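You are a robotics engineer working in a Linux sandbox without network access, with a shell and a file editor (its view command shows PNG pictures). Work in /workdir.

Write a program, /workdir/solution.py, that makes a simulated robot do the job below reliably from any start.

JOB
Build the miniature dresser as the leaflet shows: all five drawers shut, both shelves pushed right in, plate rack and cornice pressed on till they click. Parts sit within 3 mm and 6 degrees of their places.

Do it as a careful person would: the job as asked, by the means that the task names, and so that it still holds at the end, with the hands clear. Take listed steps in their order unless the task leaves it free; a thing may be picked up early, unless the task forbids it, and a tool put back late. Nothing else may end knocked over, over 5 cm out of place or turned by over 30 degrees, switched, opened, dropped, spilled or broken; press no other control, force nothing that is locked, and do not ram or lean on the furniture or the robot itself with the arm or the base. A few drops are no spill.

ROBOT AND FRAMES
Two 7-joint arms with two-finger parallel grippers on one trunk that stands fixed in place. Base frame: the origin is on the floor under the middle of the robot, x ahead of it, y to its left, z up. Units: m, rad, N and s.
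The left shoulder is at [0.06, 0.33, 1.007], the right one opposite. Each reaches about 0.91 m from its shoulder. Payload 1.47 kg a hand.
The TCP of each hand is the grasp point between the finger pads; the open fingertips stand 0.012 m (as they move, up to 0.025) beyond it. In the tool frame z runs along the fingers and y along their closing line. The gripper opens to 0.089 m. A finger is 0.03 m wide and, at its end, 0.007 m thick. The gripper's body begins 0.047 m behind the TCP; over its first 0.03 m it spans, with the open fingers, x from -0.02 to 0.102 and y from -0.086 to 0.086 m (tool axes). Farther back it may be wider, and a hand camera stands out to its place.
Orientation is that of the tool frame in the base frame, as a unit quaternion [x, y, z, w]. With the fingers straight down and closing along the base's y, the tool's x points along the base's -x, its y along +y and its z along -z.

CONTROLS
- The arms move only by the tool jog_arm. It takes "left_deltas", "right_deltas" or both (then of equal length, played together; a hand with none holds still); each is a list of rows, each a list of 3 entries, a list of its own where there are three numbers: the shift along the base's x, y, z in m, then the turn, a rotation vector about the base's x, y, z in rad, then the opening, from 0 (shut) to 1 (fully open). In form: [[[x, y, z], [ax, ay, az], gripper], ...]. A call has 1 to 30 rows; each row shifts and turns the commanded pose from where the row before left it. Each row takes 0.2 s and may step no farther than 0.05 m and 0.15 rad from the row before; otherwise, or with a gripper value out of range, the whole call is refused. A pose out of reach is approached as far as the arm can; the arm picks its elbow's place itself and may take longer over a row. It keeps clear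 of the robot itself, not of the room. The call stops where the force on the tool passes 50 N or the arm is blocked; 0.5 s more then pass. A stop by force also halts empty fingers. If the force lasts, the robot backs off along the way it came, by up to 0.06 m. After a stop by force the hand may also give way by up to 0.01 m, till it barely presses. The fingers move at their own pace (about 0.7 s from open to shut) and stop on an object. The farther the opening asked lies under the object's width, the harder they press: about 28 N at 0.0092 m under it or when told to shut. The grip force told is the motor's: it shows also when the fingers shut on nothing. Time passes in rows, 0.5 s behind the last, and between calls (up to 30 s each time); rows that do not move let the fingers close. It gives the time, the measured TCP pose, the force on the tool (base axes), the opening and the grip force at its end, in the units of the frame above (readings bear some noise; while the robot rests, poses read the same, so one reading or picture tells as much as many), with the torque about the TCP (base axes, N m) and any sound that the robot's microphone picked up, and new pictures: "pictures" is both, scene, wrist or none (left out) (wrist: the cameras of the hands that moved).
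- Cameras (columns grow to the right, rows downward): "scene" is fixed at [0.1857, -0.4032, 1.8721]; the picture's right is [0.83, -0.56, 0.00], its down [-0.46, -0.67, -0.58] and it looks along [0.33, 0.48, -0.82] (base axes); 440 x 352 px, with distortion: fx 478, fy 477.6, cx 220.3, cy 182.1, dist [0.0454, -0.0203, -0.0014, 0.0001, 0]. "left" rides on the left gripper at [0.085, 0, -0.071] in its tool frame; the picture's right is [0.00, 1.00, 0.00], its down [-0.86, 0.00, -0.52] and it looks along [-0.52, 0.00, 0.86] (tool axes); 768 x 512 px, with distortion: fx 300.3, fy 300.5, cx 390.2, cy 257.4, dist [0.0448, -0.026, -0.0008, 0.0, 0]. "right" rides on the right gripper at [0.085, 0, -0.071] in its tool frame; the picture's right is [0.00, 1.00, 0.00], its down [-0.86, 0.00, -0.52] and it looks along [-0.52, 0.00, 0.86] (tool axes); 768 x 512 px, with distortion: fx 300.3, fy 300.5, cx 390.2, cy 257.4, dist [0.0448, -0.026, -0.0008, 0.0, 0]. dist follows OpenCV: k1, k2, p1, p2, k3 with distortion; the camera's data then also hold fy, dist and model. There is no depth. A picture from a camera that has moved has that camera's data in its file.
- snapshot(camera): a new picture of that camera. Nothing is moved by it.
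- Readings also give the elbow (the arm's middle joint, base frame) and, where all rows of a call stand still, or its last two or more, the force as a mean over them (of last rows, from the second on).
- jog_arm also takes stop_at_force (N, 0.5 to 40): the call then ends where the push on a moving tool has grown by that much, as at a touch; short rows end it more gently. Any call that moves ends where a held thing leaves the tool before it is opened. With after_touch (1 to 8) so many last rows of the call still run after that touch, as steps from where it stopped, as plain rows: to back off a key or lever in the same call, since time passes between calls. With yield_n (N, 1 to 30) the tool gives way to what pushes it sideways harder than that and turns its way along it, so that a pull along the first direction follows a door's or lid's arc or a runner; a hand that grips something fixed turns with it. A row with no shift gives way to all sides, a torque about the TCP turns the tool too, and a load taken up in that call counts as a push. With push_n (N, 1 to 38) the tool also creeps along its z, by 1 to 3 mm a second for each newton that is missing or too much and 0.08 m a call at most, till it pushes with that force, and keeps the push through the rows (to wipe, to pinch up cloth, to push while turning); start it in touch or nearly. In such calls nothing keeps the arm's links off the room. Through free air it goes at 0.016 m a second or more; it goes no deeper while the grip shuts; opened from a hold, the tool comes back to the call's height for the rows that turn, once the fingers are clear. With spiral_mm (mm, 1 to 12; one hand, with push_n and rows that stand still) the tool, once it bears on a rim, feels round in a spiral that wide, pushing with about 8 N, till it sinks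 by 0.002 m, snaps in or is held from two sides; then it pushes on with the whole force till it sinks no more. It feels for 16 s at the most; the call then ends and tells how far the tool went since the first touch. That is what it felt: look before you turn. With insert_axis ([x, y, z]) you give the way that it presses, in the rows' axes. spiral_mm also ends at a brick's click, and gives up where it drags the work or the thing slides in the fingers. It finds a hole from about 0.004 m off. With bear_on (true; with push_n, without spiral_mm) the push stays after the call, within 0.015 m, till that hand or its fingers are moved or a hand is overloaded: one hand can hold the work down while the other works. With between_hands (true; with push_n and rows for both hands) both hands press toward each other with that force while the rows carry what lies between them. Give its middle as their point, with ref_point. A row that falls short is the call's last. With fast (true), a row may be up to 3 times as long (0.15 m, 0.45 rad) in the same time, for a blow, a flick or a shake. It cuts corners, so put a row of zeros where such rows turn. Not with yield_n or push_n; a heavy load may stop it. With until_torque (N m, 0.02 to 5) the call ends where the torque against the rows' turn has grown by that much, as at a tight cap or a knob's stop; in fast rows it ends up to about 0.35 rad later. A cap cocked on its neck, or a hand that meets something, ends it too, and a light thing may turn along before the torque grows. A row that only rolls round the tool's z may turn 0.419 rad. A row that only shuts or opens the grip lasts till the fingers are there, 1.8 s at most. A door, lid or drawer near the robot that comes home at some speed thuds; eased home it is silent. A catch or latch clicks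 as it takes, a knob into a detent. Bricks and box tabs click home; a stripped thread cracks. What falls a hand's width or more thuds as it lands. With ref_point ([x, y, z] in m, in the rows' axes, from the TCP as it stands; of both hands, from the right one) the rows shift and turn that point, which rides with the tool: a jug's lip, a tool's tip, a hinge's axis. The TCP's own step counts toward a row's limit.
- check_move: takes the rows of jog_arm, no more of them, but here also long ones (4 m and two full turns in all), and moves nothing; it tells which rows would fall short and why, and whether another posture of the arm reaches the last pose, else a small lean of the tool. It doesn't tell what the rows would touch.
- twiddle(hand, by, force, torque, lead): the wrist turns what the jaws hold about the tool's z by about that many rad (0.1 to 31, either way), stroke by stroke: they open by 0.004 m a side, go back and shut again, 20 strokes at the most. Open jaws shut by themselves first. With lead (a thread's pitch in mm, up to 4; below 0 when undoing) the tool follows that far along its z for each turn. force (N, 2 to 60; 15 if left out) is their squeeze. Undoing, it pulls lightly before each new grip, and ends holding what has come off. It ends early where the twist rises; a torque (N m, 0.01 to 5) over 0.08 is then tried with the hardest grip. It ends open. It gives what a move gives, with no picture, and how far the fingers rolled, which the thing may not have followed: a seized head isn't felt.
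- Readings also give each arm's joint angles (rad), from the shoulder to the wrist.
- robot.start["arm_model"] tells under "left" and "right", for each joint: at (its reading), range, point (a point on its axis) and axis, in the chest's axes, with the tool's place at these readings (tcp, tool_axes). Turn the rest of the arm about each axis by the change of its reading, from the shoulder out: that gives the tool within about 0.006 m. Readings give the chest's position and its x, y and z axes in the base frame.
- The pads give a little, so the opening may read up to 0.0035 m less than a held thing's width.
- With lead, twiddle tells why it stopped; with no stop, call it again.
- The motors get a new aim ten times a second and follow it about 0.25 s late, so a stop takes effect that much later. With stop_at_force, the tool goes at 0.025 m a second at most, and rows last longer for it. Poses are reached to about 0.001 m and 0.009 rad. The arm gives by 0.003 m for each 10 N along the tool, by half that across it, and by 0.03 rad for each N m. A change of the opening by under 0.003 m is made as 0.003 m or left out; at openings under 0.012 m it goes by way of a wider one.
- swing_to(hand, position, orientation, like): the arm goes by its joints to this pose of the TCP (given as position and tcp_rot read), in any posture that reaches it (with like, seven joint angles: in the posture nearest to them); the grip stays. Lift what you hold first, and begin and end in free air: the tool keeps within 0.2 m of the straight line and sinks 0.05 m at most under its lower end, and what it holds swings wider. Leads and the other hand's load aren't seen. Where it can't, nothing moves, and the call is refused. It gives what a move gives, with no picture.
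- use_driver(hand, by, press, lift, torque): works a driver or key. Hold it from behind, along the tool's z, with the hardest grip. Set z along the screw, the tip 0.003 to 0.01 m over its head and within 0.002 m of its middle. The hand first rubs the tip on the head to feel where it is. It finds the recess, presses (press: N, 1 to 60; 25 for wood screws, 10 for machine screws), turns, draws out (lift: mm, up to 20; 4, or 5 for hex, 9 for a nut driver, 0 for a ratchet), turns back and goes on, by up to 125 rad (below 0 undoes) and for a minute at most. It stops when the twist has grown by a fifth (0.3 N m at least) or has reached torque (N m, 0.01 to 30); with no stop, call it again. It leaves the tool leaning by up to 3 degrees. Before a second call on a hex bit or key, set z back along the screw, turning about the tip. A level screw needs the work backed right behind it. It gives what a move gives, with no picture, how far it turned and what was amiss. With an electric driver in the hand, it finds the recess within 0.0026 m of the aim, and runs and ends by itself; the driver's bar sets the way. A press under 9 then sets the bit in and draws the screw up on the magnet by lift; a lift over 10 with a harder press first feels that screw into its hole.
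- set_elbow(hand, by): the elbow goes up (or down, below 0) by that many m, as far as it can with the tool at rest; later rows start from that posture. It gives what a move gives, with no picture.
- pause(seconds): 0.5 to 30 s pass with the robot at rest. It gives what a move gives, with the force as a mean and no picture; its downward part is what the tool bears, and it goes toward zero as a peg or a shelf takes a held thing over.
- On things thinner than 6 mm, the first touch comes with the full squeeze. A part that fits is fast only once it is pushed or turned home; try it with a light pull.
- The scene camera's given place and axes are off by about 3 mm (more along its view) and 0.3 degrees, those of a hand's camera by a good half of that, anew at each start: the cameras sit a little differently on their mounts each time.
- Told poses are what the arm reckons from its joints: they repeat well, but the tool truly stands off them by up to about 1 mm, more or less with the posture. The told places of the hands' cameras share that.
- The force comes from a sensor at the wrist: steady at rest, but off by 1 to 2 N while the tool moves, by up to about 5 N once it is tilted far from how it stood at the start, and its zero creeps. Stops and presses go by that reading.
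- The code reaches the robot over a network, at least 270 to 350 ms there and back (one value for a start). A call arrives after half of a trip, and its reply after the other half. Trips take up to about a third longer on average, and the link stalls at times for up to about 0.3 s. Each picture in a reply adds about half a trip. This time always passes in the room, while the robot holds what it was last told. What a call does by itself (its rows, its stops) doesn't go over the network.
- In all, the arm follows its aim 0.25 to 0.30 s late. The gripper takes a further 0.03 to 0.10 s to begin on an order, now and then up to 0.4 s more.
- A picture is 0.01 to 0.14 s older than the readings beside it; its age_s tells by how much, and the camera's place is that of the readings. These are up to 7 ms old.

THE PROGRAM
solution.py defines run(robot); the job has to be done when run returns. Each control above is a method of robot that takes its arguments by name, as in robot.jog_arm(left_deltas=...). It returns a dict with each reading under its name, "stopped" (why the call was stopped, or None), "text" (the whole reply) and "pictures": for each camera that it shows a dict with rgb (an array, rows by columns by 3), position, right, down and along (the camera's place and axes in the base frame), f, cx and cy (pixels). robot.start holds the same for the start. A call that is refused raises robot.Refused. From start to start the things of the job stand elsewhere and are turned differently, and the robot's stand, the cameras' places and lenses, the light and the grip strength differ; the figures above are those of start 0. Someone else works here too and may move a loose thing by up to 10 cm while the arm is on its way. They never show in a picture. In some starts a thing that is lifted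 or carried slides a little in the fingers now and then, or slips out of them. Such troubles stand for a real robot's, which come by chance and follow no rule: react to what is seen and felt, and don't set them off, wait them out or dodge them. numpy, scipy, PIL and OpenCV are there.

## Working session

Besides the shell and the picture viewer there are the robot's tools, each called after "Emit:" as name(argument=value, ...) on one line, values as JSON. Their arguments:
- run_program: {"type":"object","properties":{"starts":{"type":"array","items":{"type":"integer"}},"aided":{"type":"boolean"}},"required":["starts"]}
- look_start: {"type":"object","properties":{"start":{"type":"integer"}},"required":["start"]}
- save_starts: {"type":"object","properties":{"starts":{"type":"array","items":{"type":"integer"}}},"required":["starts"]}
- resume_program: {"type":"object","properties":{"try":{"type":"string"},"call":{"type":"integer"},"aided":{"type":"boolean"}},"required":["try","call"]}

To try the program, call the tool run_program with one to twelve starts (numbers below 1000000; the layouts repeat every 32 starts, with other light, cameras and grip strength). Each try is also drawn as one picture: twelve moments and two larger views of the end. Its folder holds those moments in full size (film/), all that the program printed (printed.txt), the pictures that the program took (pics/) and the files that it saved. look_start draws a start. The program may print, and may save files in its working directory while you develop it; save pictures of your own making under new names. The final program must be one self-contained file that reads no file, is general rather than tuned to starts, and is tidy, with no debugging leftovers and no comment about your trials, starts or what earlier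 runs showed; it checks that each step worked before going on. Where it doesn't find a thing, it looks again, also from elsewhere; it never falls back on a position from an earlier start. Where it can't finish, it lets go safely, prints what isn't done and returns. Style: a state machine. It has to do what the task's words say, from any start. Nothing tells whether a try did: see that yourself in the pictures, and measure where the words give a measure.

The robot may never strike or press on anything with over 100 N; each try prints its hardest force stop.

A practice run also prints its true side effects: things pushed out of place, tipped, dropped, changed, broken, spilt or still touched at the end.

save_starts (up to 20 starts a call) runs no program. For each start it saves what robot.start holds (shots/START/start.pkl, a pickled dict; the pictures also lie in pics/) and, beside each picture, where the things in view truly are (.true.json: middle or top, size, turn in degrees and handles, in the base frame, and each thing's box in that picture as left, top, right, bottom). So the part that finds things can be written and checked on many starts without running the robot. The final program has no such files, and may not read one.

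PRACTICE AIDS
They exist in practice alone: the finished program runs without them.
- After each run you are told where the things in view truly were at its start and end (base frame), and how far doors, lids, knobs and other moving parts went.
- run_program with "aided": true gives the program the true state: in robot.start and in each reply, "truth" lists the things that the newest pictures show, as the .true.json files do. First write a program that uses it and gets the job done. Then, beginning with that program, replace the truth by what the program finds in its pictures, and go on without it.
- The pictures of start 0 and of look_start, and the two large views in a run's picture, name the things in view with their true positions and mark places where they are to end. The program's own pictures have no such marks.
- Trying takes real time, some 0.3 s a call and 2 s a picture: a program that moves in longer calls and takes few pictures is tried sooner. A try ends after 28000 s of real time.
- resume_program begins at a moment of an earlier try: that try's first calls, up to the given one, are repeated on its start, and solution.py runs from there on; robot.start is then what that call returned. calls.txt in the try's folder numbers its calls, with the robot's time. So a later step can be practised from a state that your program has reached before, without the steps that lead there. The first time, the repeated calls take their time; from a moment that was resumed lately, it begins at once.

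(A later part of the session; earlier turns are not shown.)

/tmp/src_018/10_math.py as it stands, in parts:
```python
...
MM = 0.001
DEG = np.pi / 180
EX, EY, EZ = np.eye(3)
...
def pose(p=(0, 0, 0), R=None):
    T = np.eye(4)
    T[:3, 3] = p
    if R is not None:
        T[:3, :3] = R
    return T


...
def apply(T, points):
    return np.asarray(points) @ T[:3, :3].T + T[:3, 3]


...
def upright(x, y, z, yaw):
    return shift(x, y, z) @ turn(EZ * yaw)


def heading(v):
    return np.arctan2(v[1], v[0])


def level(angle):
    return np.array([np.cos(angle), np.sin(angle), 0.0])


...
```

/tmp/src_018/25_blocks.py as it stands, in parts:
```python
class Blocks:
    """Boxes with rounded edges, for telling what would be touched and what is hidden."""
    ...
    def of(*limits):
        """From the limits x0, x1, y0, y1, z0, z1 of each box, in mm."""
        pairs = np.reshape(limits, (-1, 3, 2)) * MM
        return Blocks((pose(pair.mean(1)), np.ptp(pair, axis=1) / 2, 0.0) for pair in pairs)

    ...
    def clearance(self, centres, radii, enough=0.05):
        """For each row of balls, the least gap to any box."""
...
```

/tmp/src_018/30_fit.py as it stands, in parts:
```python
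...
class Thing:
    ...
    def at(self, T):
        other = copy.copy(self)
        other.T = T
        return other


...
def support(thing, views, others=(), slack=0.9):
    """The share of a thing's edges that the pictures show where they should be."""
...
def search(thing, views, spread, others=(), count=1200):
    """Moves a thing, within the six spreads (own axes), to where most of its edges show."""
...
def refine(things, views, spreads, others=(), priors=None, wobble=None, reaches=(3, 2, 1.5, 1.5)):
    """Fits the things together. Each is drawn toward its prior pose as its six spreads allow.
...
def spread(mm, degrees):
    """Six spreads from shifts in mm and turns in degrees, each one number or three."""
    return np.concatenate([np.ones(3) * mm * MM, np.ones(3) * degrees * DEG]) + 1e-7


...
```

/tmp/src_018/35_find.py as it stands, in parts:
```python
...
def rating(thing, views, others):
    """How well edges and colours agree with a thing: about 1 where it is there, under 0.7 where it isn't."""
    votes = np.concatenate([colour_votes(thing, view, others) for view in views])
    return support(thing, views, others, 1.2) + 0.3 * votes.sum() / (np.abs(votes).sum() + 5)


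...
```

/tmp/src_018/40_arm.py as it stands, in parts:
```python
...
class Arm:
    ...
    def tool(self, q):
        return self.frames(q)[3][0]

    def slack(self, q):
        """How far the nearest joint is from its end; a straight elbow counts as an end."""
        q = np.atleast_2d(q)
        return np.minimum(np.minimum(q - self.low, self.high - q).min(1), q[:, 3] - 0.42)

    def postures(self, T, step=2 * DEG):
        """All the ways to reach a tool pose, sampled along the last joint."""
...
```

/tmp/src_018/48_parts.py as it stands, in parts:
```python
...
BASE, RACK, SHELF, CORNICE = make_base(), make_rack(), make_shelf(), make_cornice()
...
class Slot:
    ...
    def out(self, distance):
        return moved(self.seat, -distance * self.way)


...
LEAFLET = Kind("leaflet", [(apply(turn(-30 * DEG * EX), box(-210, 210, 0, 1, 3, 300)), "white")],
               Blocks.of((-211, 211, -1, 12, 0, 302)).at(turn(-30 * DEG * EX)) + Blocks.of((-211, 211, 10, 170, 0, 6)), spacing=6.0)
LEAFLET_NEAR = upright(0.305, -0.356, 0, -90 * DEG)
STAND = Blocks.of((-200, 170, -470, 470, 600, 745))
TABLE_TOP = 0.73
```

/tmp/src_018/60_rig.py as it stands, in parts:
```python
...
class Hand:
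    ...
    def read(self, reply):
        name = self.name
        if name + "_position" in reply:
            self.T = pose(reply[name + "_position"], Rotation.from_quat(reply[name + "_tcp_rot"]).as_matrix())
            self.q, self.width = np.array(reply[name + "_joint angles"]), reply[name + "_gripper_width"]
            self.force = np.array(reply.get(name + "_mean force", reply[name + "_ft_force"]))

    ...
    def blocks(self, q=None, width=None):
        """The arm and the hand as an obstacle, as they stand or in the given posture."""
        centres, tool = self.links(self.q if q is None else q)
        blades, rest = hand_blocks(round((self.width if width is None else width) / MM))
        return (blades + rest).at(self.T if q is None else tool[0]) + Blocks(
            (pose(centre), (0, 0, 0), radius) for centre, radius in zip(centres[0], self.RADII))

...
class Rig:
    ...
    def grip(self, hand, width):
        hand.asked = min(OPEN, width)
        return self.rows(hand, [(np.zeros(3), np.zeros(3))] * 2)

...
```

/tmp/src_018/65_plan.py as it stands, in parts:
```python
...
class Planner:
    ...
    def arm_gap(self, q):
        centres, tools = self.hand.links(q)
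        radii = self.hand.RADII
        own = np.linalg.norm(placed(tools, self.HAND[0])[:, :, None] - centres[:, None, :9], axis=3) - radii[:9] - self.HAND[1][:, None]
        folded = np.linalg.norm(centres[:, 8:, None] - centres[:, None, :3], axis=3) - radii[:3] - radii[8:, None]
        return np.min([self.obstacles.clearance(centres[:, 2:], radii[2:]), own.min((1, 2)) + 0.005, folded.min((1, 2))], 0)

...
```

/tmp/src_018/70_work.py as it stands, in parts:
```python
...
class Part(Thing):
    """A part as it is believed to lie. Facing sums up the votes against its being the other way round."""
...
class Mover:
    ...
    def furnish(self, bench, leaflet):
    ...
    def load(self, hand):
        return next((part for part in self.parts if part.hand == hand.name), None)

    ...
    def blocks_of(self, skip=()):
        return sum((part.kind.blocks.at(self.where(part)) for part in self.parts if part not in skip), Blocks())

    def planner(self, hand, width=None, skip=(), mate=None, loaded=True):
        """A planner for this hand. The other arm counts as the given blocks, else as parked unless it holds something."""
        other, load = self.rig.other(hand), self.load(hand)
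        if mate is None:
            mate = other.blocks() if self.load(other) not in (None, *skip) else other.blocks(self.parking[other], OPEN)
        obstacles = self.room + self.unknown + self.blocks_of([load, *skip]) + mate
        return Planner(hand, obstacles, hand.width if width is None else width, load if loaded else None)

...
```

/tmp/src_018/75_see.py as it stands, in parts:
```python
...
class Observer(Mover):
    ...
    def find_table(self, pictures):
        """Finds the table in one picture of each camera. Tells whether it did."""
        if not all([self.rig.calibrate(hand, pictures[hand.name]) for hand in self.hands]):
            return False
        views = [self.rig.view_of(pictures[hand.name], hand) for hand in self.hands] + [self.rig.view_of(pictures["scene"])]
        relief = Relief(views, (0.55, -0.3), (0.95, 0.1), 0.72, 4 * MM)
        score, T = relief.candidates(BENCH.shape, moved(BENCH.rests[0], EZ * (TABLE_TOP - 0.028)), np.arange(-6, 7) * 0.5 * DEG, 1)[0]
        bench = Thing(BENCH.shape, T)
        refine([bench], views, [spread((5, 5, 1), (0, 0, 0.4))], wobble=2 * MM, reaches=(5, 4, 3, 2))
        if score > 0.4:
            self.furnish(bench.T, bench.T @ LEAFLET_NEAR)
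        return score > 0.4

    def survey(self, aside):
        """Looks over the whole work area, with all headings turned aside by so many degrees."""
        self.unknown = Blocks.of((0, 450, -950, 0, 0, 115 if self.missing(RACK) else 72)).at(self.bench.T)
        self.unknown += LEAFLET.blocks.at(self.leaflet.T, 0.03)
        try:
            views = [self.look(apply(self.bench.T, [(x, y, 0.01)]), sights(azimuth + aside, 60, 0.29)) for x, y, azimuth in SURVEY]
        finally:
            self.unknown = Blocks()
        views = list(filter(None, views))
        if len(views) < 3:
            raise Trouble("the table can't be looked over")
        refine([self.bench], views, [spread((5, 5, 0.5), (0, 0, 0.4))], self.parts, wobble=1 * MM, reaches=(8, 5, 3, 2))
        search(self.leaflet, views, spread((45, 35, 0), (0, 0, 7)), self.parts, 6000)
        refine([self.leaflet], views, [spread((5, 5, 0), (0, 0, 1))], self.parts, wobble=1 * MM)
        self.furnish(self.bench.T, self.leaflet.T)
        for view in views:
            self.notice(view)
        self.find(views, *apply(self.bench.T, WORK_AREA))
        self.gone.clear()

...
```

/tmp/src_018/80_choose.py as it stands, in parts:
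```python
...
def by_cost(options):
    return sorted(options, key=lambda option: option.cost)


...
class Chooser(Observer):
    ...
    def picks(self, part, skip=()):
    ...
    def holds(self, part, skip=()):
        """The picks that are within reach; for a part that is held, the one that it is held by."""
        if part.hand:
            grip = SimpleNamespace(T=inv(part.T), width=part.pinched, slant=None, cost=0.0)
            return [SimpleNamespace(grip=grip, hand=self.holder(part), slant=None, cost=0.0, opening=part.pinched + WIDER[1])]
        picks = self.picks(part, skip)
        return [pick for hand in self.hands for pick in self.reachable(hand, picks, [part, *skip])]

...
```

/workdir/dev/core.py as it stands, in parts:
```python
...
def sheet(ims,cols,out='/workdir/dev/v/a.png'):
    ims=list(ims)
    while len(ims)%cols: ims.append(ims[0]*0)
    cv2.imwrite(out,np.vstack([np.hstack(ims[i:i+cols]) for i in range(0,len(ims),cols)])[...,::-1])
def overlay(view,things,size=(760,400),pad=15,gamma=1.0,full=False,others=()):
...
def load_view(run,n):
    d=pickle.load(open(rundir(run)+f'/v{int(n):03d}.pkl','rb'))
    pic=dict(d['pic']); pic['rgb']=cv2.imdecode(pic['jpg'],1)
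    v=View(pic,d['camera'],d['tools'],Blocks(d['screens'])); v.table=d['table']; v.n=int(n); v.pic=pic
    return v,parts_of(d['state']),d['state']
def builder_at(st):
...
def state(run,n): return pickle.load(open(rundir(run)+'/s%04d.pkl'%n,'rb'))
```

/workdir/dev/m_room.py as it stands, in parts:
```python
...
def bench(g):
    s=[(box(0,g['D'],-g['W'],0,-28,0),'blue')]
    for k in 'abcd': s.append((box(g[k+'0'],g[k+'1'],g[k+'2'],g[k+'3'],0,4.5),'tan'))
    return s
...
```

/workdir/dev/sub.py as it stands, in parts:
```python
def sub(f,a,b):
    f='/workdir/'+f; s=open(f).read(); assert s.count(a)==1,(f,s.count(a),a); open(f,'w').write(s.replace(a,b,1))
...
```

```bash
cd /workdir; cat > /tmp/a.py <<'E'
exec(open('/workdir/dev/core.py').read())
ims=[]
for n in (66,67):
    v,parts,st=load_view('18/11',n)
    leaf=Part(LEAFLET,st['leaflet']); r=[p for p in parts if p.kind is RACK]
    ims.append(overlay(v,[leaf]+r,(768,512),full=True,gamma=0.8))
for n in (1,2,3,4):
    v,parts,st=load_view('18/11',n)
    ims.append(overlay(v,[leaf],(768,512),full=True,gamma=0.8))
sheet(ims[:2]+ims[3:5],2)
for d in sorted(glob.glob('/workdir/runs/01[78]_*')):
    fs=sorted(glob.glob(d+'/s0*.pkl'))
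    if not fs: continue
    st=pickle.load(open(fs[1],'rb')); tt=[t for f in fs for t in pickle.load(open(f,'rb'))['truth'] if 'leaflet' in t['name']]
    if tt: print(d[-11:],np.round((np.array(tt[0]['centre'])-apply(st['leaflet'],LEAFLET.shape.centre))*1000,1),round(tt[0]['yaw']-heading(st['leaflet'][:,0])/DEG,1),np.round((st['leaflet'][:3,3]-st['bench'][:3,3])*1000), tt[0].get('size'),np.round((np.array(tt[-1]['centre'])-tt[0]['centre'])*1000))
E
python3 /tmp/a.py
```

```text
/017_start0 [ 5.1 -1.5  2.7] -0.2 [ 318. -357.   -1.] [0.42, 0.193, 0.265] [0. 0. 0.]
/017_start1 [23.2  1.2  0.8] -0.1 [ 297. -387.    1.] [0.42, 0.193, 0.265] [7. 3. 0.]
/017_start2 [  18.9 -111.5    1.8] 0.1 [ 296. -326.    0.] [0.42, 0.193, 0.265] [0. 0. 0.]
/017_start3 [19.7  1.5  2. ] -0.1 [ 293. -366.   -1.] [0.42, 0.193, 0.265] [0. 0. 0.]
/017_start5 [16.7 -2.8  1.8] 0.4 [ 274. -329.   -1.] [0.42, 0.193, 0.265] [0. 0. 0.]
/017_start6 [22.1 -0.7  2.2] -0.5 [ 294. -370.   -0.] [0.42, 0.193, 0.265] [0. 0. 0.]
/017_start7 [20.3 -0.4  1.7] -0.1 [ 291. -366.   -1.] [0.42, 0.193, 0.265] [0. 0. 0.]
/017_start8 [22.3  1.7  1.6] 0.3 [ 291. -374.   -0.] [0.42, 0.193, 0.265] [-102.  365.   11.]
/018_start1 [22.7  0.6  0.8] -0.1 [ 297. -387.    1.] [0.42, 0.193, 0.265] [4. 5. 0.]
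018_start10 [22.7  2.2  2.1] -0.3 [ 269. -373.   -0.] [0.42, 0.193, 0.265] [0. 0. 0.]
018_start11 [21.6  0.   1.9] -0.4 [ 288. -384.   -0.] [0.42, 0.193, 0.265] [0. 0. 0.]
018_start13 [20.4 -9.8  1.9] -0.1 [ 301. -395.   -0.] [0.42, 0.193, 0.265] [12.  1.  0.]
018_start17 [22.5 -0.   2.4] -0.1 [ 296. -386.    0.] [0.42, 0.193, 0.265] [0. 0. 0.]
/018_start2 [  20.1 -110.7    1.8] 0.0 [ 295. -327.    0.] [0.42, 0.193, 0.265] [0. 0. 0.]
018_start23 [23.1  2.1  1.9] -0.2 [ 292. -348.   -0.] [0.42, 0.193, 0.265] [0. 0. 0.]
018_start30 [22.   0.7  1.9] -0.7 [ 306. -378.   -0.] [0.42, 0.193, 0.265] [0. 0. 0.]
/018_start4 [ 8.9 -0.   2.9] 0.1 [ 309. -386.   -1.] [0.42, 0.193, 0.265] [0. 0. 0.]
/018_start6 [22.1 -0.7  2.2] -0.5 [ 294. -370.    0.] [0.42, 0.193, 0.265] [0. 0. 0.]
/018_start7 [20.3 -0.4  1.7] -0.1 [ 291. -366.   -0.] [0.42, 0.193, 0.265] [0. 0. 0.]
/018_start8 [22.4  1.7  1.6] 0.3 [ 290. -374.   -0.] [0.42, 0.193, 0.265] [ 2. 23.  0.]
```

View /workdir/dev/v/a.png

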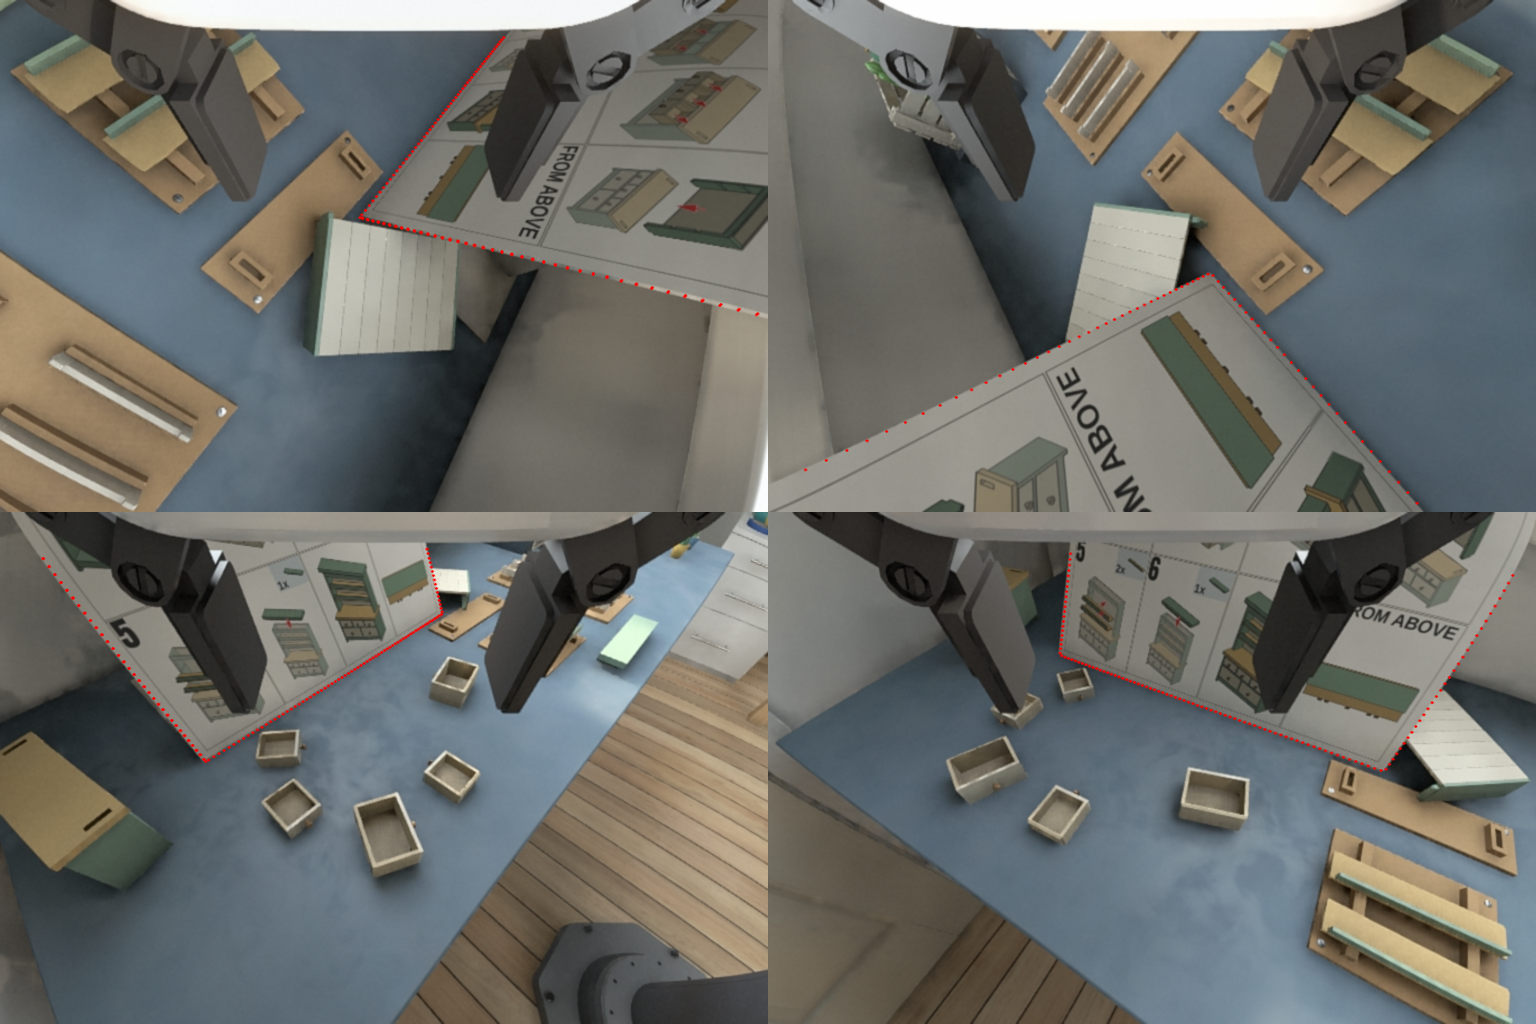

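```bash
cd /workdir; cat > /tmp/a.py <<'E'
exec(open('/workdir/dev/core.py').read())
ims=[]
for n in (2,4):
    v,parts,st=load_view('18/2',n); leaf=Part(LEAFLET,state('18/2',int(sorted(glob.glob('/workdir/runs/018_start2/s0*.pkl'))[1][-8:-4]))['leaflet'])
    ims.append(overlay(v,[leaf],(600,400),full=True,gamma=0.8))
sheet(ims,2)
st=state('18/11',285); w=builder_at(st); r=[p for p in w.parts if p.kind is RACK][0]
for az in range(180,391,15):
  row=[]
  for L in (0,0.02,0.04,0.06,0.08):
    by=level(az*DEG)*L; w.escape=lambda part: by
    leaflet,(c,ra)=LEAFLET.blocks.at(w.leaflet.T),RACK.balls
    room=lambda o,s:o.clearance(apply(r.T,c)+np.array(s)[:,None],ra).min()
    row.append('%3d/%3d l%3.0f o%3.0f'%(len(w.picks(r)),len(w.holds(r)),1e3*room(leaflet,by+np.outer(np.arange(1,7)*0.02,EZ)),1e3*room(w.fixtures+w.blocks_of([r]),np.linspace(0,by,8)+EZ*2*MM)))
  print(az,' | '.join(row))
w.escape=lambda part: np.zeros(3)
for h in by_cost(w.holds(r))[:8]: print(h.hand.name,np.round(h.slant,2),h.grip.T[:3,3]*1000//1,round(h.cost,1),h.tool[:3,2],h.opening)
E
python3 /tmp/a.py
```

```text
180  77/  1 l-11 o -7 |  86/  0 l-11 o-13 |  87/  0 l-11 o-14 |  82/  0 l-11 o-14 |  54/  0 l-10 o-14
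195  77/  1 l-11 o -7 |  86/  0 l-11 o-12 |  81/  0 l-11 o-14 |  75/  0 l-11 o-14 |  68/  0 l -3 o-14
210  77/  1 l-11 o -7 |  83/  0 l-11 o -9 |  73/  0 l-11 o-11 |  67/  0 l-11 o-12 |  64/  0 l  0 o-13
225  77/  1 l-11 o -7 |  81/  1 l-11 o -8 |  61/  0 l-11 o -7 |  51/  0 l -5 o -7 |  30/  0 l  9 o -7
240  77/  1 l-11 o -7 |  69/  5 l-11 o -7 |  56/  4 l -9 o -7 |  38/  2 l  5 o -7 |  15/  0 l 22 o -7
255  77/  1 l-11 o -7 |  65/  4 l-10 o -7 |  49/  1 l -8 o -7 |  30/  1 l 11 o -7 |  14/  0 l 30 o -7
270  77/  1 l-11 o -7 |  62/  2 l-11 o -7 |  49/  1 l -6 o -7 |  24/  0 l 14 o -7 |  12/  0 l 34 o -7
285  77/  1 l-11 o -7 |  55/  2 l-11 o -7 |  38/  1 l -7 o -7 |  19/  0 l 12 o -7 |   4/  0 l 32 o -7
300  77/  1 l-11 o -7 |  48/  2 l-11 o -7 |  32/  0 l -5 o -7 |  15/  0 l  9 o -7 |   1/  0 l 29 o -7
315  77/  1 l-11 o -7 |  44/  2 l-11 o -7 |  27/  0 l -4 o -7 |  15/  0 l 14 o -7 |   1/  0 l 27 o -7
330  77/  1 l-11 o -7 |  37/  1 l-11 o -7 |  27/  0 l -6 o -7 |  12/  0 l 10 o -7 |   1/  0 l 19 o -7
345  77/  1 l-11 o -7 |  36/  1 l-10 o -7 |  24/  0 l -9 o -7 |  13/  0 l  2 o -7 |   4/  0 l 17 o -7
360  77/  1 l-11 o -7 |  34/  1 l-11 o -7 |  17/  0 l-11 o -7 |  14/  0 l -6 o -7 |   3/  0 l  3 o -7
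375  77/  1 l-11 o -7 |  34/  1 l-11 o -7 |  11/  0 l-10 o -7 |   3/  0 l-11 o -7 |   1/  0 l -9 o -7
390  77/  1 l-11 o -7 |  39/  0 l-11 o -8 |  13/  0 l-11 o -7 |   0/  0 l-11 o -7 |   0/  0 l-10 o -7
right [1.   3.   5.76 3.14 0.96] [ -7.  12. 106.] 5.6 [ 0.5146  0.7613 -0.3945] 0.04002855892038645
```

View /workdir/dev/v/a.png

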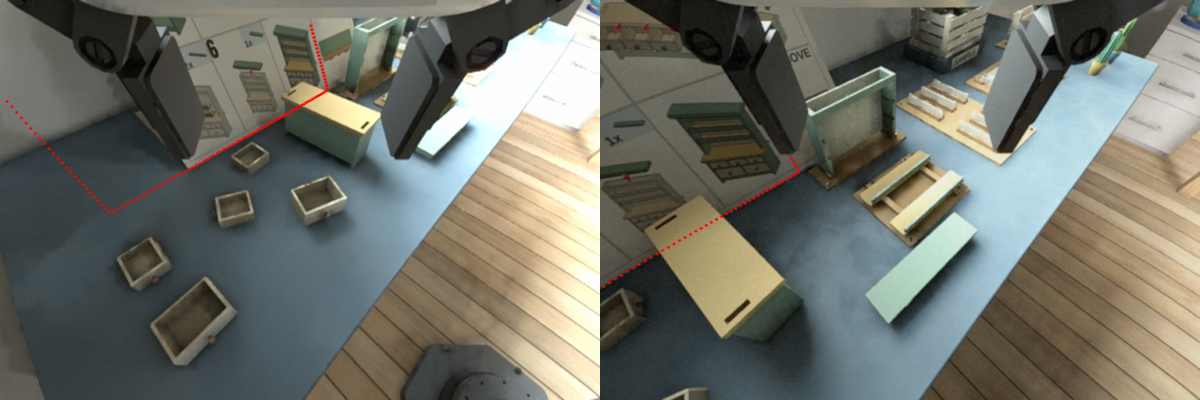

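```bash
cd /workdir; cat src/45_hand.py; cat > /tmp/a.py <<'E'
exec(open('/workdir/dev/core.py').read())
np.set_printoptions(precision=2,suppress=True,linewidth=200)
st=state('18/11',285); w=builder_at(st); r=[p for p in w.parts if p.kind is RACK][0]
w.escape=lambda part: np.zeros(3)
h=w.hands[1]; P=w.planner(h,skip=[r]); seen={}
for p in by_cost(w.picks(r)):
    q=h.arm.postures(p.tools[0],4*DEG); n0=len(q); q=q[h.arm.slack(q)>0.06]; n1=len(q)
    g=P.arm_gap(q).max() if len(q) else -9
    ok=len(P.postures(p.tools)[2])
    seen.setdefault(p.slant,[]).append('%d:%d/%.0f/%d'%(p.grip.T[0,3]*1000,n1,g*1000,ok)); seen[p.slant].insert(0,'') if 0 else 0; seen[('z',p.slant)]=p.tool[:3,2]
for s,v in seen.items():
    if s[0]!='z': print(np.round(s[2:],2),seen[('z',s)],' '.join(v[:8]))
for n in range(32):
    f=glob.glob(f'/workdir/shots/{n}/pics/*.true.json'); tt=[t for x in f for t in (lambda d:d if isinstance(d,list) else d.get('things',[]))(json.load(open(x))) if 'leaflet' in t['name']]
    if tt: print(n,tt[0].get('middle',tt[0].get('centre')),tt[0].get('turn',tt[0].get('yaw')),end='; ')
E
python3 /tmp/a.py; cat dev/mock.py | head -40
```

```text
# ---------------------------------------------------------------- the hand

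OPEN = 0.0888
MOUNT = pose((0.085, 0, -0.071), axes((-0.517, 0, 0.856), (-0.856, 0, -0.517)))


def tip(width):
    """How far the fingertips stand beyond the TCP at this opening."""
    return np.sqrt(0.055 ** 2 - (width / 2 - 0.009) ** 2) - 0.0307


@functools.lru_cache(None)
def hand_blocks(width_mm):
    """The finger blades, and the rest of the hand, in the tool's frame."""
    y, z = width_mm / 2, tip(width_mm * MM) / MM
    blade = Blocks.of((-16, 16, y, y + 7, z - 39, z), (-10, 10, y + 5, y + 14, z - 39, z - 9))
    links = Blocks.of((-18, 18, y, y + 22, z - 56, z - 37), (-16, 16, y + 5, y + 33, z - 72, z - 54),
                      (-13, 13, 30, 52 + 0.78 * y, -88, z - 68))
    body = Blocks.of((-28, 28, -48, 48, -85, -49), (-38, 38, -50, 50, -155, -80), (-57, -33, -17, 17, -120, -85),
                     (70, 110, -22, 22, -102, -64), (35, 80, -15, 15, -135, -95))
    other = turn(EZ * np.pi)
    wrist = Blocks.rod(-0.17 * EZ, -0.26 * EZ, 0.042)
    return blade + blade.at(other), links + links.at(other) + body + wrist


def hand_shape(width):
    return sum(hand_blocks(round(width / MM)), Blocks())


@functools.lru_cache(None)
def hand_balls(width_mm):
    blades, rest = hand_blocks(width_mm)
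    bulk = Blocks(rest.rows[:-1]).at(np.eye(4), 3 * MM)
    wrist = np.outer(np.linspace(-0.17, -0.27, 4), EZ), np.full(4, 0.05)
    return tuple(np.concatenate(part) for part in zip(blades.balls(), bulk.balls(), wrist))


def finger_outline(width):
    """The edges of both fingers that stand out in the hand's own camera."""
    y = width / MM / 2
    ends = np.array([((-14.3, y, 6), (-14.3, y, -23)), ((-12, y, 10.25), (11, y, 10.25)),
                     ((14.5, y + 3.2, 11), (14.5, y + 6, 11)), ((16, y + 7.1, 7), (16, y + 7.1, -1))]) * MM
    lines = list(zip([*ends, *ends * (1, -1, 1)], (20, 16, 6, 10) * 2))
    return SimpleNamespace(points=np.vstack([np.linspace(a, b, n) for (a, b), n in lines]),
                           dirs=np.vstack([[unit(b - a)] * n for (a, b), n in lines]),
                           hides=lambda eye, points: np.zeros(len(points), bool))
[4.97 0.   0.79] [-0.22  0.74 -0.64] -16:0/-9000/0 -27:0/-9000/0 -15:0/-9000/0 -16:0/-9000/0 -4:0/-9000/0 -3:0/-9000/0 -26:0/-9000/0 -38:0/-9000/0
[4.97 0.   0.96] [-0.15  0.64 -0.75] -4:0/-9000/0 6:0/-9000/0 -27:0/-9000/0 -16:0/-9000/0 -39:0/-9000/0 -16:0/-9000/0 5:0/-9000/0 -28:0/-9000/0
[4.97 3.14 0.96] [-0.15  0.64 -0.75] -27:0/-9000/0 -39:0/-9000/0 -28:0/-9000/0 -15:0/-9000/0 -39:0/-9000/0 -26:0/-9000/0 -38:0/-9000/0
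[4.71 0.   0.96] [-0.37  0.5  -0.78] -33:0/-9000/0 -33:0/-9000/0 -33:0/-9000/0 -22:0/-9000/0
[4.97 3.14 0.79] [-0.22  0.74 -0.64] -38:0/-9000/0
[5.24 0.   0.96] [ 0.08  0.73 -0.68] 0:0/-9000/0 -23:0/-9000/0 -12:0/-9000/0 -35:0/-9000/0 1:0/-9000/0 -10:0/-9000/0 13:0/-9000/0 -33:0/-9000/0
[5.24 3.14 0.96] [ 0.08  0.73 -0.68] 0:0/-9000/0 -23:0/-9000/0 -12:0/-9000/0 -35:0/-9000/0 1:0/-9000/0 -10:0/-9000/0 13:0/-9000/0 -33:0/-9000/0
[5.76 3.14 0.96] [ 0.51  0.76 -0.39] -6:52/50/50
[5.5  3.14 0.96] [ 0.31  0.77 -0.56] -11:30/30/0 -44:38/49/37 -27:36/39/35 4:21/23/0 -41:38/48/37 -31:36/39/35 0:24/23/0 -15:30/30/0
[5.5  0.   0.96] [ 0.31  0.77 -0.56] 4:21/23/0 0:24/23/0
[5.76 3.14 0.79] [ 0.48  0.81 -0.33] 18:34/28/0
exec(open('/workdir/dev/core.py').read())
import os
KN={'dresser base':BASE,'wide dresser drawer':WIDE,'small dresser drawer':SMALL,'plate rack':RACK,'dresser shelf':SHELF,'dresser cornice':CORNICE}
class Fake:
    def __init__(s,n): s.start=pickle.load(open(f'/workdir/shots/{int(n)%32}/start.pkl','rb'))
def truth_of(n):
    T={}
    for f in glob.glob(f'/workdir/shots/{n}/**/*.true.json',recursive=True):
        d=json.load(open(f)); d=d['things'] if isinstance(d,dict) else d
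        for t in d: T[(t['name'],tuple(t['centre']))]=t
    return list(T.values())
def true_pose(t):
    k=KN[t['name']]; T=upright(*t['centre'],t['yaw']*DEG)
    if t['tilt']>45: T=T@turn(EX*(90 if t['tilt']>80 else -t['tilt'])*DEG)
    return T@pose(-k.shape.centre)
def world(n,cls=None):
    r=Fake(n); w=(cls or Chooser)(r); f=f'/workdir/dev/bench_{n}.pkl'
    if os.path.exists(f): b=pickle.load(open(f,'rb'))
    else: w.find_table(r.start['pictures']); b=w.bench.T; b=upright(round((b[0,3]-.48)/.05)*.05+.48,round((b[1,3]-.56)/.05)*.05+.56,.73,0); pickle.dump(b,open(f,'wb'))
    f=f'/workdir/dev/found_{n}.pkl'
    w.furnish(b,pickle.load(open(f,'rb'))['leaflet'] if os.path.exists(f) else pickle.load(open(f'/workdir/dev/leaf_{n}.pkl','rb')))
    w.parts=[Part(KN[t['name']],true_pose(t)) for t in truth_of(n) if t['name'] in KN]
    for p in w.parts:
        if p.kind is not RACK: w.settle(p)
        elif n==4: p.T=pickle.load(open('/workdir/dev/rack4.pkl','rb'))
    return w
def tell(m):
    if not m: return 'NONE'
    p,d=m.pick,m.drop
    s='%s c%.1f pick%s g%s o%.0f'%(p.hand.name[0],m.cost,np.round(np.array(p.slant,float),2).tolist(),(p.grip.T[:3,3]*1000).round().tolist(),p.opening*1000)
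    if m.meeting: s+=' -> %s %s g%s at %s c%.1f'%(d.hand.name[0],np.round(np.array(d.grip.slant,float),2).tolist(),(d.grip.T[:3,3]*1000).round().tolist(),m.meeting.giving.tools[0][:3,3].round(2),m.meeting.cost)
    return s+' left %.0f o%.0f'%(getattr(d.aim,'left',0)*1000,d.opening*1000)
if __name__=='__main__':
    only=[KN[k] for k in KN if len(sys.argv)>2 and sys.argv[2] in k]
    for n in eval(sys.argv[1]):
        w=world(n); site=w.site(); bl=w.blockers(ZONE.at(site))
        print(n,len(w.parts),'site',site[:2,3].round(3),round(heading(site[:,0])/DEG),[p.kind.name for p in bl],flush=True)
        for p in bl:
            t=time.time(); H=w.holds(p); m=next(filter(None,(w.direct(p,H,[a]) for a in w.spot_aims(p,site))),None)
            print('   aside',p.kind.name,tell(m),'%.0fs'%(time.time()-t))
```

```bash
cd /workdir; sed -n '/^def support/,$p' src/30_fit.py; sed -n '/^def colour_votes/,/^def facing_votes/p' src/35_find.py; cat dev/t_leaf.py dev/sub.py
```

```text
def support(thing, views, others=(), slack=0.9):
    """The share of a thing's edges that the pictures show where they should be."""
    total = found = 0.0
    for trace in traces_of(thing, views, others, 400):
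        places, strength = trace.match(2)
        found += (trace.weight * strength * np.exp(-0.5 * (places / slack) ** 2)).sum()
        total += trace.weight.sum()
    return found / (total + 4)


def search(thing, views, spread, others=(), count=1200):
    """Moves a thing, within the six spreads (own axes), to where most of its edges show."""
    traces = traces_of(thing, views, others, max(120, 500 // len(views)))
    if not traces:
        return
    rates = np.vstack([trace.by_thing for trace in traces]) * spread
    weight = np.concatenate([trace.weight for trace in traces])
    scale = max(1.0, np.sqrt((rates ** 2).sum(1).mean()))
    reach = int(min(45, np.percentile(np.abs(rates).sum(1), 90) + 3))
    peaks = np.vstack([trace.edges(reach)[2] for trace in traces]).astype(np.float32)
    random = np.random.default_rng(0)
    steps = random.uniform(-1, 1, (count, 6))
    steps[0] = 0
    for blur in (0.16 * scale, 0.09 * scale, 0.04 * scale, 0.0):
        blur = max(blur, 0.8)
        table = peaks.copy()
        for k in range(1, min(int(5 * blur) + 1, peaks.shape[1])):
            fade = np.float32(np.exp(-0.5 * (k / 2 / blur) ** 2))
            table[:, k:] = np.maximum(table[:, k:], fade * peaks[:, :-k])
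            table[:, :-k] = np.maximum(table[:, :-k], fade * peaks[:, k:])
        table = (table - table.mean(1, keepdims=True)) * weight[:, None]
        cells = np.clip(np.rint(2 * (steps @ rates.T + reach)).astype(int), 0, table.shape[1] - 1)
        scores = table[np.arange(len(table)), cells].sum(1)
        best = steps[np.argsort(-scores)[:count // 30]]
        steps = np.clip(np.vstack([best, np.repeat(best, 20, 0) + random.normal(0, blur / scale, (20 * len(best), 6))]), -1.2, 1.2)
    thing.T = nudge(thing.T, best[0] * spread)


def slide(thing, views, others=(), reach=0.03):
    """Moves a long thing along its length, which only its ends can tell, to where most of its edges show."""
    traces, start, scores = traces_of(thing, views, others, 300), thing.T, []
    shifts = np.arange(-reach, reach + 0.1 * MM, 1 * MM)
    for by in shifts:
        thing.T, score = start @ shift(x=by), -20 * abs(by)
        for trace in traces:
            trace.place(trace.view.camera)
            places, strength = trace.match(3)
            score += (trace.weight * strength * np.exp(-0.5 * (places / 2) ** 2)).sum()
        scores.append(score)
    thing.T = start @ shift(x=shifts[np.argmax(scores)])


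def refine(things, views, spreads, others=(), priors=None, wobble=None, reaches=(3, 2, 1.5, 1.5)):
    """Fits the things together. Each is drawn toward its prior pose as its six spreads allow.

    With wobble, each camera may be off by that much (m). Returns each thing's remaining doubt.
    """
    priors = priors or [thing.T.copy() for thing in things]
    everything = [*things, *(other for other in others if other not in things)]
    n = len(things)
    stiffness = 1 / np.concatenate([*spreads, *[np.repeat([wobble or 1e-7, 2.5 * (wobble or 1e-7)], 3)] * len(views)]) ** 2
    slips = np.zeros((len(views), 6))
    for i, reach in enumerate(reaches):
        if i in (0, 2):
            traces = [(k, trace) for k, thing in enumerate(things) for trace in traces_of(thing, views, everything)]
        H = np.diag(stiffness)
        g = stiffness * np.concatenate([*(offset(thing.T, prior) for thing, prior in zip(things, priors)), -slips.ravel()])
        rows = []
        for k, trace in traces:
            v = views.index(trace.view)
            trace.place(nudge(trace.view.camera, slips[v]))
            places, strength = trace.match(reach)
            weight = trace.weight * strength
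            J = np.zeros((len(places), len(g)))
            J[:, 6 * k:6 * k + 6], J[:, 6 * (n + v):6 * (n + v) + 6] = trace.by_thing, trace.by_camera
            rows.append((J, places, weight * min(1, 60 / (weight.sum() + 1e-9)) / 0.35 ** 2))
        step, normal = np.zeros(len(g)), H
        if rows:
            J, places, weight = (np.concatenate(part) for part in zip(*rows))
            for _ in range(4):
                robust = weight / (1 + ((places - J @ step) / (reach / 3)) ** 2)
                normal = H + J.T @ (J * robust[:, None])
                step = np.linalg.solve(normal, g + J.T @ (robust * places))
        for k, thing in enumerate(things):
            thing.T = nudge(thing.T, step[6 * k:6 * k + 6])
        slips += step[6 * n:].reshape(-1, 6)
    return np.sqrt(np.diag(np.linalg.inv(normal)))[:6 * n].reshape(n, 6)


def spread(mm, degrees):
    """Six spreads from shifts in mm and turns in degrees, each one number or three."""
    return np.concatenate([np.ones(3) * mm * MM, np.ones(3) * degrees * DEG]) + 1e-7


def lying(thing, mm, degrees):
    """A thing's six spreads, from shifts and turns that are given in the room's axes."""
    shares = np.abs(thing.T[:3, :3].T)
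    return spread(shares @ np.broadcast_to(mm, 3), shares @ np.broadcast_to(degrees, 3))
def colour_votes(thing, view, others, frame=None):
    """For each pixel on a thing, how much its colour speaks for the thing (up to 1) or against it (down to -1).

    Strong light washes the parts out to white, and the darker table only to a light blue.
    """
    T = thing.pose_in(view)
    q = apply(inv(view.camera) @ (T if frame is None else frame), thing.shape.corners(5 * MM))
    if q[:, 2].min() < 0.02:
        return np.zeros(0)
    step = max(1 / view.focus[0], np.ptp(q[:, :2] / q[:, 2:], axis=0).prod() ** 0.5 / 90)
    x, y = (np.arange(max(-1.3, line.min()), min(1.3, line.max()), step) for line in (q[:, :2] / q[:, 2:]).T)
    rays = np.stack(np.meshgrid(x, y, [1.0]), -1).reshape(-1, 3)
    own = inv(T) @ view.camera
    solids, depth = thing.shape.first_hit(own[:3, 3], rays @ own[:3, :3].T)
    spots = apply(view.camera, rays[solids >= 0] * depth[solids >= 0, None])
    seen = view.shows(spots, [other for other in others if other is not thing])
    colours = view.colours(spots[seen])
    tints = tint(colours) - view.table

    def density(expected):
        return np.exp(-0.5 * (((tints[:, 0] - expected[..., 0]) / expected[..., 2]) ** 2 + ((tints[:, 1] - expected[..., 1]) / 0.035) ** 2))
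    expected = np.array([TINTS[colour] for colour in thing.shape.colours])[solids[solids >= 0][seen]]
    odds = np.log(density(expected) + 0.02) - np.log(2 * density(np.array(TINTS["table"])) + 0.15)
    washed = (colours > 0.9 * view.white).any(1) & (tints[:, 0] > 0.15)
    return np.clip(odds / 2, np.where(washed, 0.4, -1), 1) * (colours.max(1) > 18)


def rating(thing, views, others):
    """How well edges and colours agree with a thing: about 1 where it is there, under 0.7 where it isn't."""
    votes = np.concatenate([colour_votes(thing, view, others) for view in views])
    return support(thing, views, others, 1.2) + 0.3 * votes.sum() / (np.abs(votes).sum() + 5)


def facing_votes(thing, twin, view, others):
exec(open('/workdir/dev/core.py').read())
ims=[]
for run,n in [a.split(':') for a in sys.argv[1:]]:
    v,parts,st=load_view(run,n); st=load_view(run,max(int(n),8))[2]
    print(run,n,dd(st['bench']@LEAFLET_NEAR,st['leaflet']),[(t['centre'],t['yaw']) for t in st['truth'] if 'leaflet' in t['name']],apply(st['leaflet'],LEAFLET.shape.centre))
    ims.append(overlay(v,[Part(LEAFLET,st['leaflet'])],(506,340),full=True,gamma=0.8))
sheet(ims,3)
def sub(f,a,b):
    f='/workdir/'+f; s=open(f).read(); assert s.count(a)==1,(f,s.count(a),a); open(f,'w').write(s.replace(a,b,1))
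def cut(f,start,end,new):
    """replaces from the text start up to (not including) the text end; end None = to the end of the file"""
    f='/workdir/'+f; s=open(f).read(); assert s.count(start)==1,(f,s.count(start),start); i=s.index(start); j=len(s) if end is None else s.index(end,i+1)
    open(f,'w').write(s[:i]+new+s[j:])
```

```bash
cd /workdir; cat > /tmp/e.py <<'E'
exec(open('/workdir/dev/sub.py').read())
sub('src/48_parts.py','''LEAFLET_NEAR = upright(0.305, -0.356, 0, -90 * DEG)
STAND = Blocks.of((-200, 170, -470, 470, 600, 745))
''','''LEAFLET_NEAR = [upright(0.3, y, 0, -90 * DEG) for y in (-0.38, -0.34, -0.42, -0.3, -0.46)]
# The robot's stand, its mast and its head, and a ceiling that keeps the arms off the scene camera.
STAND = Blocks.of((-200, 170, -470, 470, 600, 745), (-145, -55, -45, 45, 745, 1500), (-170, 30, -90, 90, 1450, 1700),
                  (-1000, 1000, -1500, 1500, 1700, 1800))
''')
sub('src/75_see.py','self.furnish(bench.T, bench.T @ LEAFLET_NEAR)','self.furnish(bench.T, bench.T @ LEAFLET_NEAR[0])')
sub('src/75_see.py','''        self.unknown += LEAFLET.blocks.at(self.leaflet.T, 0.03)
''','''        self.unknown = sum((LEAFLET.blocks.at(self.bench.T @ T, 0.03) for T in LEAFLET_NEAR[1:3]), self.unknown)
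''')
sub('src/75_see.py','''        search(self.leaflet, views, spread((45, 35, 0), (0, 0, 7)), self.parts, 6000)
        refine([self.leaflet], views, [spread((5, 5, 0), (0, 0, 1))], self.parts, wobble=1 * MM)
        self.furnish(self.bench.T, self.leaflet.T)
''','''        self.furnish(self.bench.T, self.find_leaflet(views))
''')
sub('src/75_see.py','''    def survey(self, aside):
''','''    def find_leaflet(self, views):
        """The leaflet's pose. Its printed columns fit too, so it is sought from several places."""
        trials = [Part(LEAFLET, self.bench.T @ T) for T in LEAFLET_NEAR]
        for trial in trials:
            search(trial, views, spread((30, 40, 0), (0, 0, 7)), self.parts, 5000)
            refine([trial], views, [spread((5, 5, 0), (0, 0, 1))], self.parts, wobble=1 * MM)
        return max(trials, key=lambda trial: rating(trial, views, self.parts)).T

    def survey(self, aside):
''')
E
python3 /tmp/e.py; cat > dev/t_leaf2.py <<'E'
exec(open('/workdir/dev/core.py').read())
for d in sorted(glob.glob('/workdir/runs/01[6-9]_*')+glob.glob('/workdir/runs/02*')):
    fs=sorted(glob.glob(d+'/s0*.pkl'))
    if len(fs)<2 or (sys.argv[1:] and not any(a in d for a in sys.argv[1:])): continue
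    run=d[-d[::-1].index('/'):].replace('_start','/'); st=pickle.load(open(fs[1],'rb'))
    if 'clicked' not in st: continue
    w=builder_at(st); w.parts=[]; tt=[t for f in fs for t in pickle.load(open(f,'rb'))['truth'] or [] if 'leaflet' in t['name']]
    views=[load_view(run,n)[0] for n in range(1,8)]; t=time.time(); out=[]
    trials = [Part(LEAFLET, w.bench.T @ T) for T in LEAFLET_NEAR]
    for trial in trials:
        search(trial, views, spread((30, 40, 0), (0, 0, 7)), w.parts, 5000)
        refine([trial], views, [spread((5, 5, 0), (0, 0, 1))], w.parts, wobble=1 * MM)
        out.append((round(rating(trial,views,[]),2),round(support(trial,views,[],1.2),2),*np.round((np.array(tt[0]['centre'])-apply(trial.T,LEAFLET.shape.centre))[:2]*1000).astype(int).tolist()))
    print(run,'%.0fs'%(time.time()-t),' '.join('%.2f/%.2f(%d,%d)'%o for o in sorted(out,reverse=True)),flush=True)
E
python3 dev/t_leaf2.py 018 017_start0 017_start3 017_start5
```

```text
017/0 1s 0.86/0.67(20,0) 0.80/0.62(7,0) 0.74/0.58(18,69) 0.68/0.54(17,113) 0.68/0.51(9,-40)
017/3 1s 0.91/0.72(20,1) 0.84/0.65(21,1) 0.72/0.57(9,-96) 0.71/0.58(20,109) 0.71/0.54(8,36)
017/5 1s 0.86/0.66(14,-4) 0.78/0.59(9,-5) 0.73/0.57(18,34) 0.67/0.55(24,77) 0.49/0.39(31,105)
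018/1 1s 0.90/0.69(23,1) 0.90/0.69(23,1) 0.77/0.61(22,-109) 0.65/0.45(20,-12) 0.58/0.43(12,63)
018/10 1s 1.01/0.79(21,2) 0.85/0.68(29,-107) 0.82/0.61(24,2) 0.78/0.64(14,112) 0.76/0.60(18,56)
018/11 1s 0.99/0.78(22,0) 0.99/0.78(22,0) 0.86/0.72(24,-111) 0.84/0.64(13,-8) 0.83/0.64(19,78)
018/13 1s 0.89/0.69(22,0) 0.84/0.64(20,-10) 0.68/0.50(22,28) 0.58/0.43(5,-104) 0.55/0.40(-2,-123)
018/17 1s 0.90/0.70(21,0) 0.89/0.69(22,0) 0.75/0.58(20,-109) 0.75/0.56(7,-9) 0.69/0.52(6,66)
018/2 1s 0.79/0.61(22,0) 0.75/0.58(21,-9) 0.66/0.55(20,-109) 0.61/0.50(19,-110) 0.61/0.45(8,-48)
018/23 1s 0.89/0.71(23,2) 0.82/0.64(21,1) 0.75/0.59(13,-15) 0.62/0.48(5,46) 0.53/0.44(3,104)
018/30 1s 0.86/0.69(22,1) 0.73/0.55(20,8) 0.68/0.51(7,-10) 0.62/0.50(22,-109) 0.52/0.45(20,112)
018/4 1s 0.85/0.65(8,-1) 0.84/0.64(23,-1) 0.74/0.56(9,-10) 0.71/0.54(8,64) 0.66/0.51(9,-112)
018/6 2s 0.95/0.76(23,-1) 0.93/0.73(22,0) 0.76/0.60(19,-55) 0.72/0.56(23,37) 0.65/0.53(23,107)
018/7 1s 0.85/0.64(20,0) 0.84/0.64(22,0) 0.71/0.54(22,-46) 0.70/0.56(18,109) 0.68/0.53(18,70)
018/8 1s 0.98/0.77(22,2) 0.97/0.77(22,2) 0.75/0.55(6,31) 0.73/0.55(5,102) 0.69/0.55(9,-93)
```

```bash
cd /workdir; python3 - <<'E'
exec(open('/workdir/dev/sub.py').read())
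sub('src/75_see.py','''            search(trial, views, spread((30, 40, 0), (0, 0, 7)), self.parts, 5000)
''','''            for reach in (spread((30, 40, 0), (0, 0, 7)), spread((15, 18, 0), (0, 0, 2))):
                search(trial, views, reach, self.parts, 5000)
''')
sub('dev/t_leaf2.py','''        search(trial, views, spread((30, 40, 0), (0, 0, 7)), w.parts, 5000)
''','''        for reach in (spread((30, 40, 0), (0, 0, 7)), spread((15, 18, 0), (0, 0, 2))): search(trial, views, reach, w.parts, 5000)
''')
E
python3 dev/t_leaf2.py 018 017_start0 017_start3 017_start5 | cut -c1-70
```

```text
017/0 3s 0.83/0.64(19,10) 0.80/0.62(8,0) 0.74/0.57(7,-29) 0.73/0.57(18
017/3 3s 0.91/0.72(20,1) 0.91/0.72(20,1) 0.83/0.68(20,-107) 0.73/0.61(
017/5 2s 1.00/0.80(22,-2) 1.00/0.80(22,-2) 0.77/0.61(17,40) 0.73/0.62(
018/1 2s 0.90/0.69(23,1) 0.89/0.69(23,1) 0.89/0.69(23,1) 0.72/0.56(21,
018/10 2s 1.00/0.78(21,3) 0.99/0.78(21,3) 0.89/0.72(29,-109) 0.80/0.66
018/11 2s 0.99/0.78(22,0) 0.99/0.78(22,0) 0.99/0.78(22,0) 0.87/0.72(24
018/13 2s 0.90/0.69(22,0) 0.90/0.69(22,0) 0.73/0.53(20,11) 0.65/0.48(-
018/17 2s 0.89/0.69(22,0) 0.89/0.69(22,0) 0.89/0.69(22,0) 0.74/0.57(5,
018/2 2s 0.79/0.61(23,0) 0.79/0.61(22,0) 0.65/0.54(20,-109) 0.64/0.53(
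018/23 2s 0.89/0.72(22,2) 0.89/0.71(22,2) 0.89/0.71(22,2) 0.62/0.46(9,
018/30 2s 0.87/0.69(22,1) 0.86/0.68(22,1) 0.86/0.68(22,1) 0.59/0.47(7,
018/4 2s 0.84/0.65(23,-1) 0.83/0.64(23,-1) 0.78/0.59(8,-13) 0.71/0.55(
018/6 2s 0.98/0.78(22,-1) 0.96/0.76(22,-1) 0.76/0.60(19,-56) 0.75/0.58
018/7 2s 0.85/0.64(22,0) 0.85/0.64(22,0) 0.72/0.54(22,-36) 0.71/0.57(1
018/8 2s 0.98/0.77(22,2) 0.98/0.77(22,2) 0.77/0.61(18,113) 0.76/0.62(2
```

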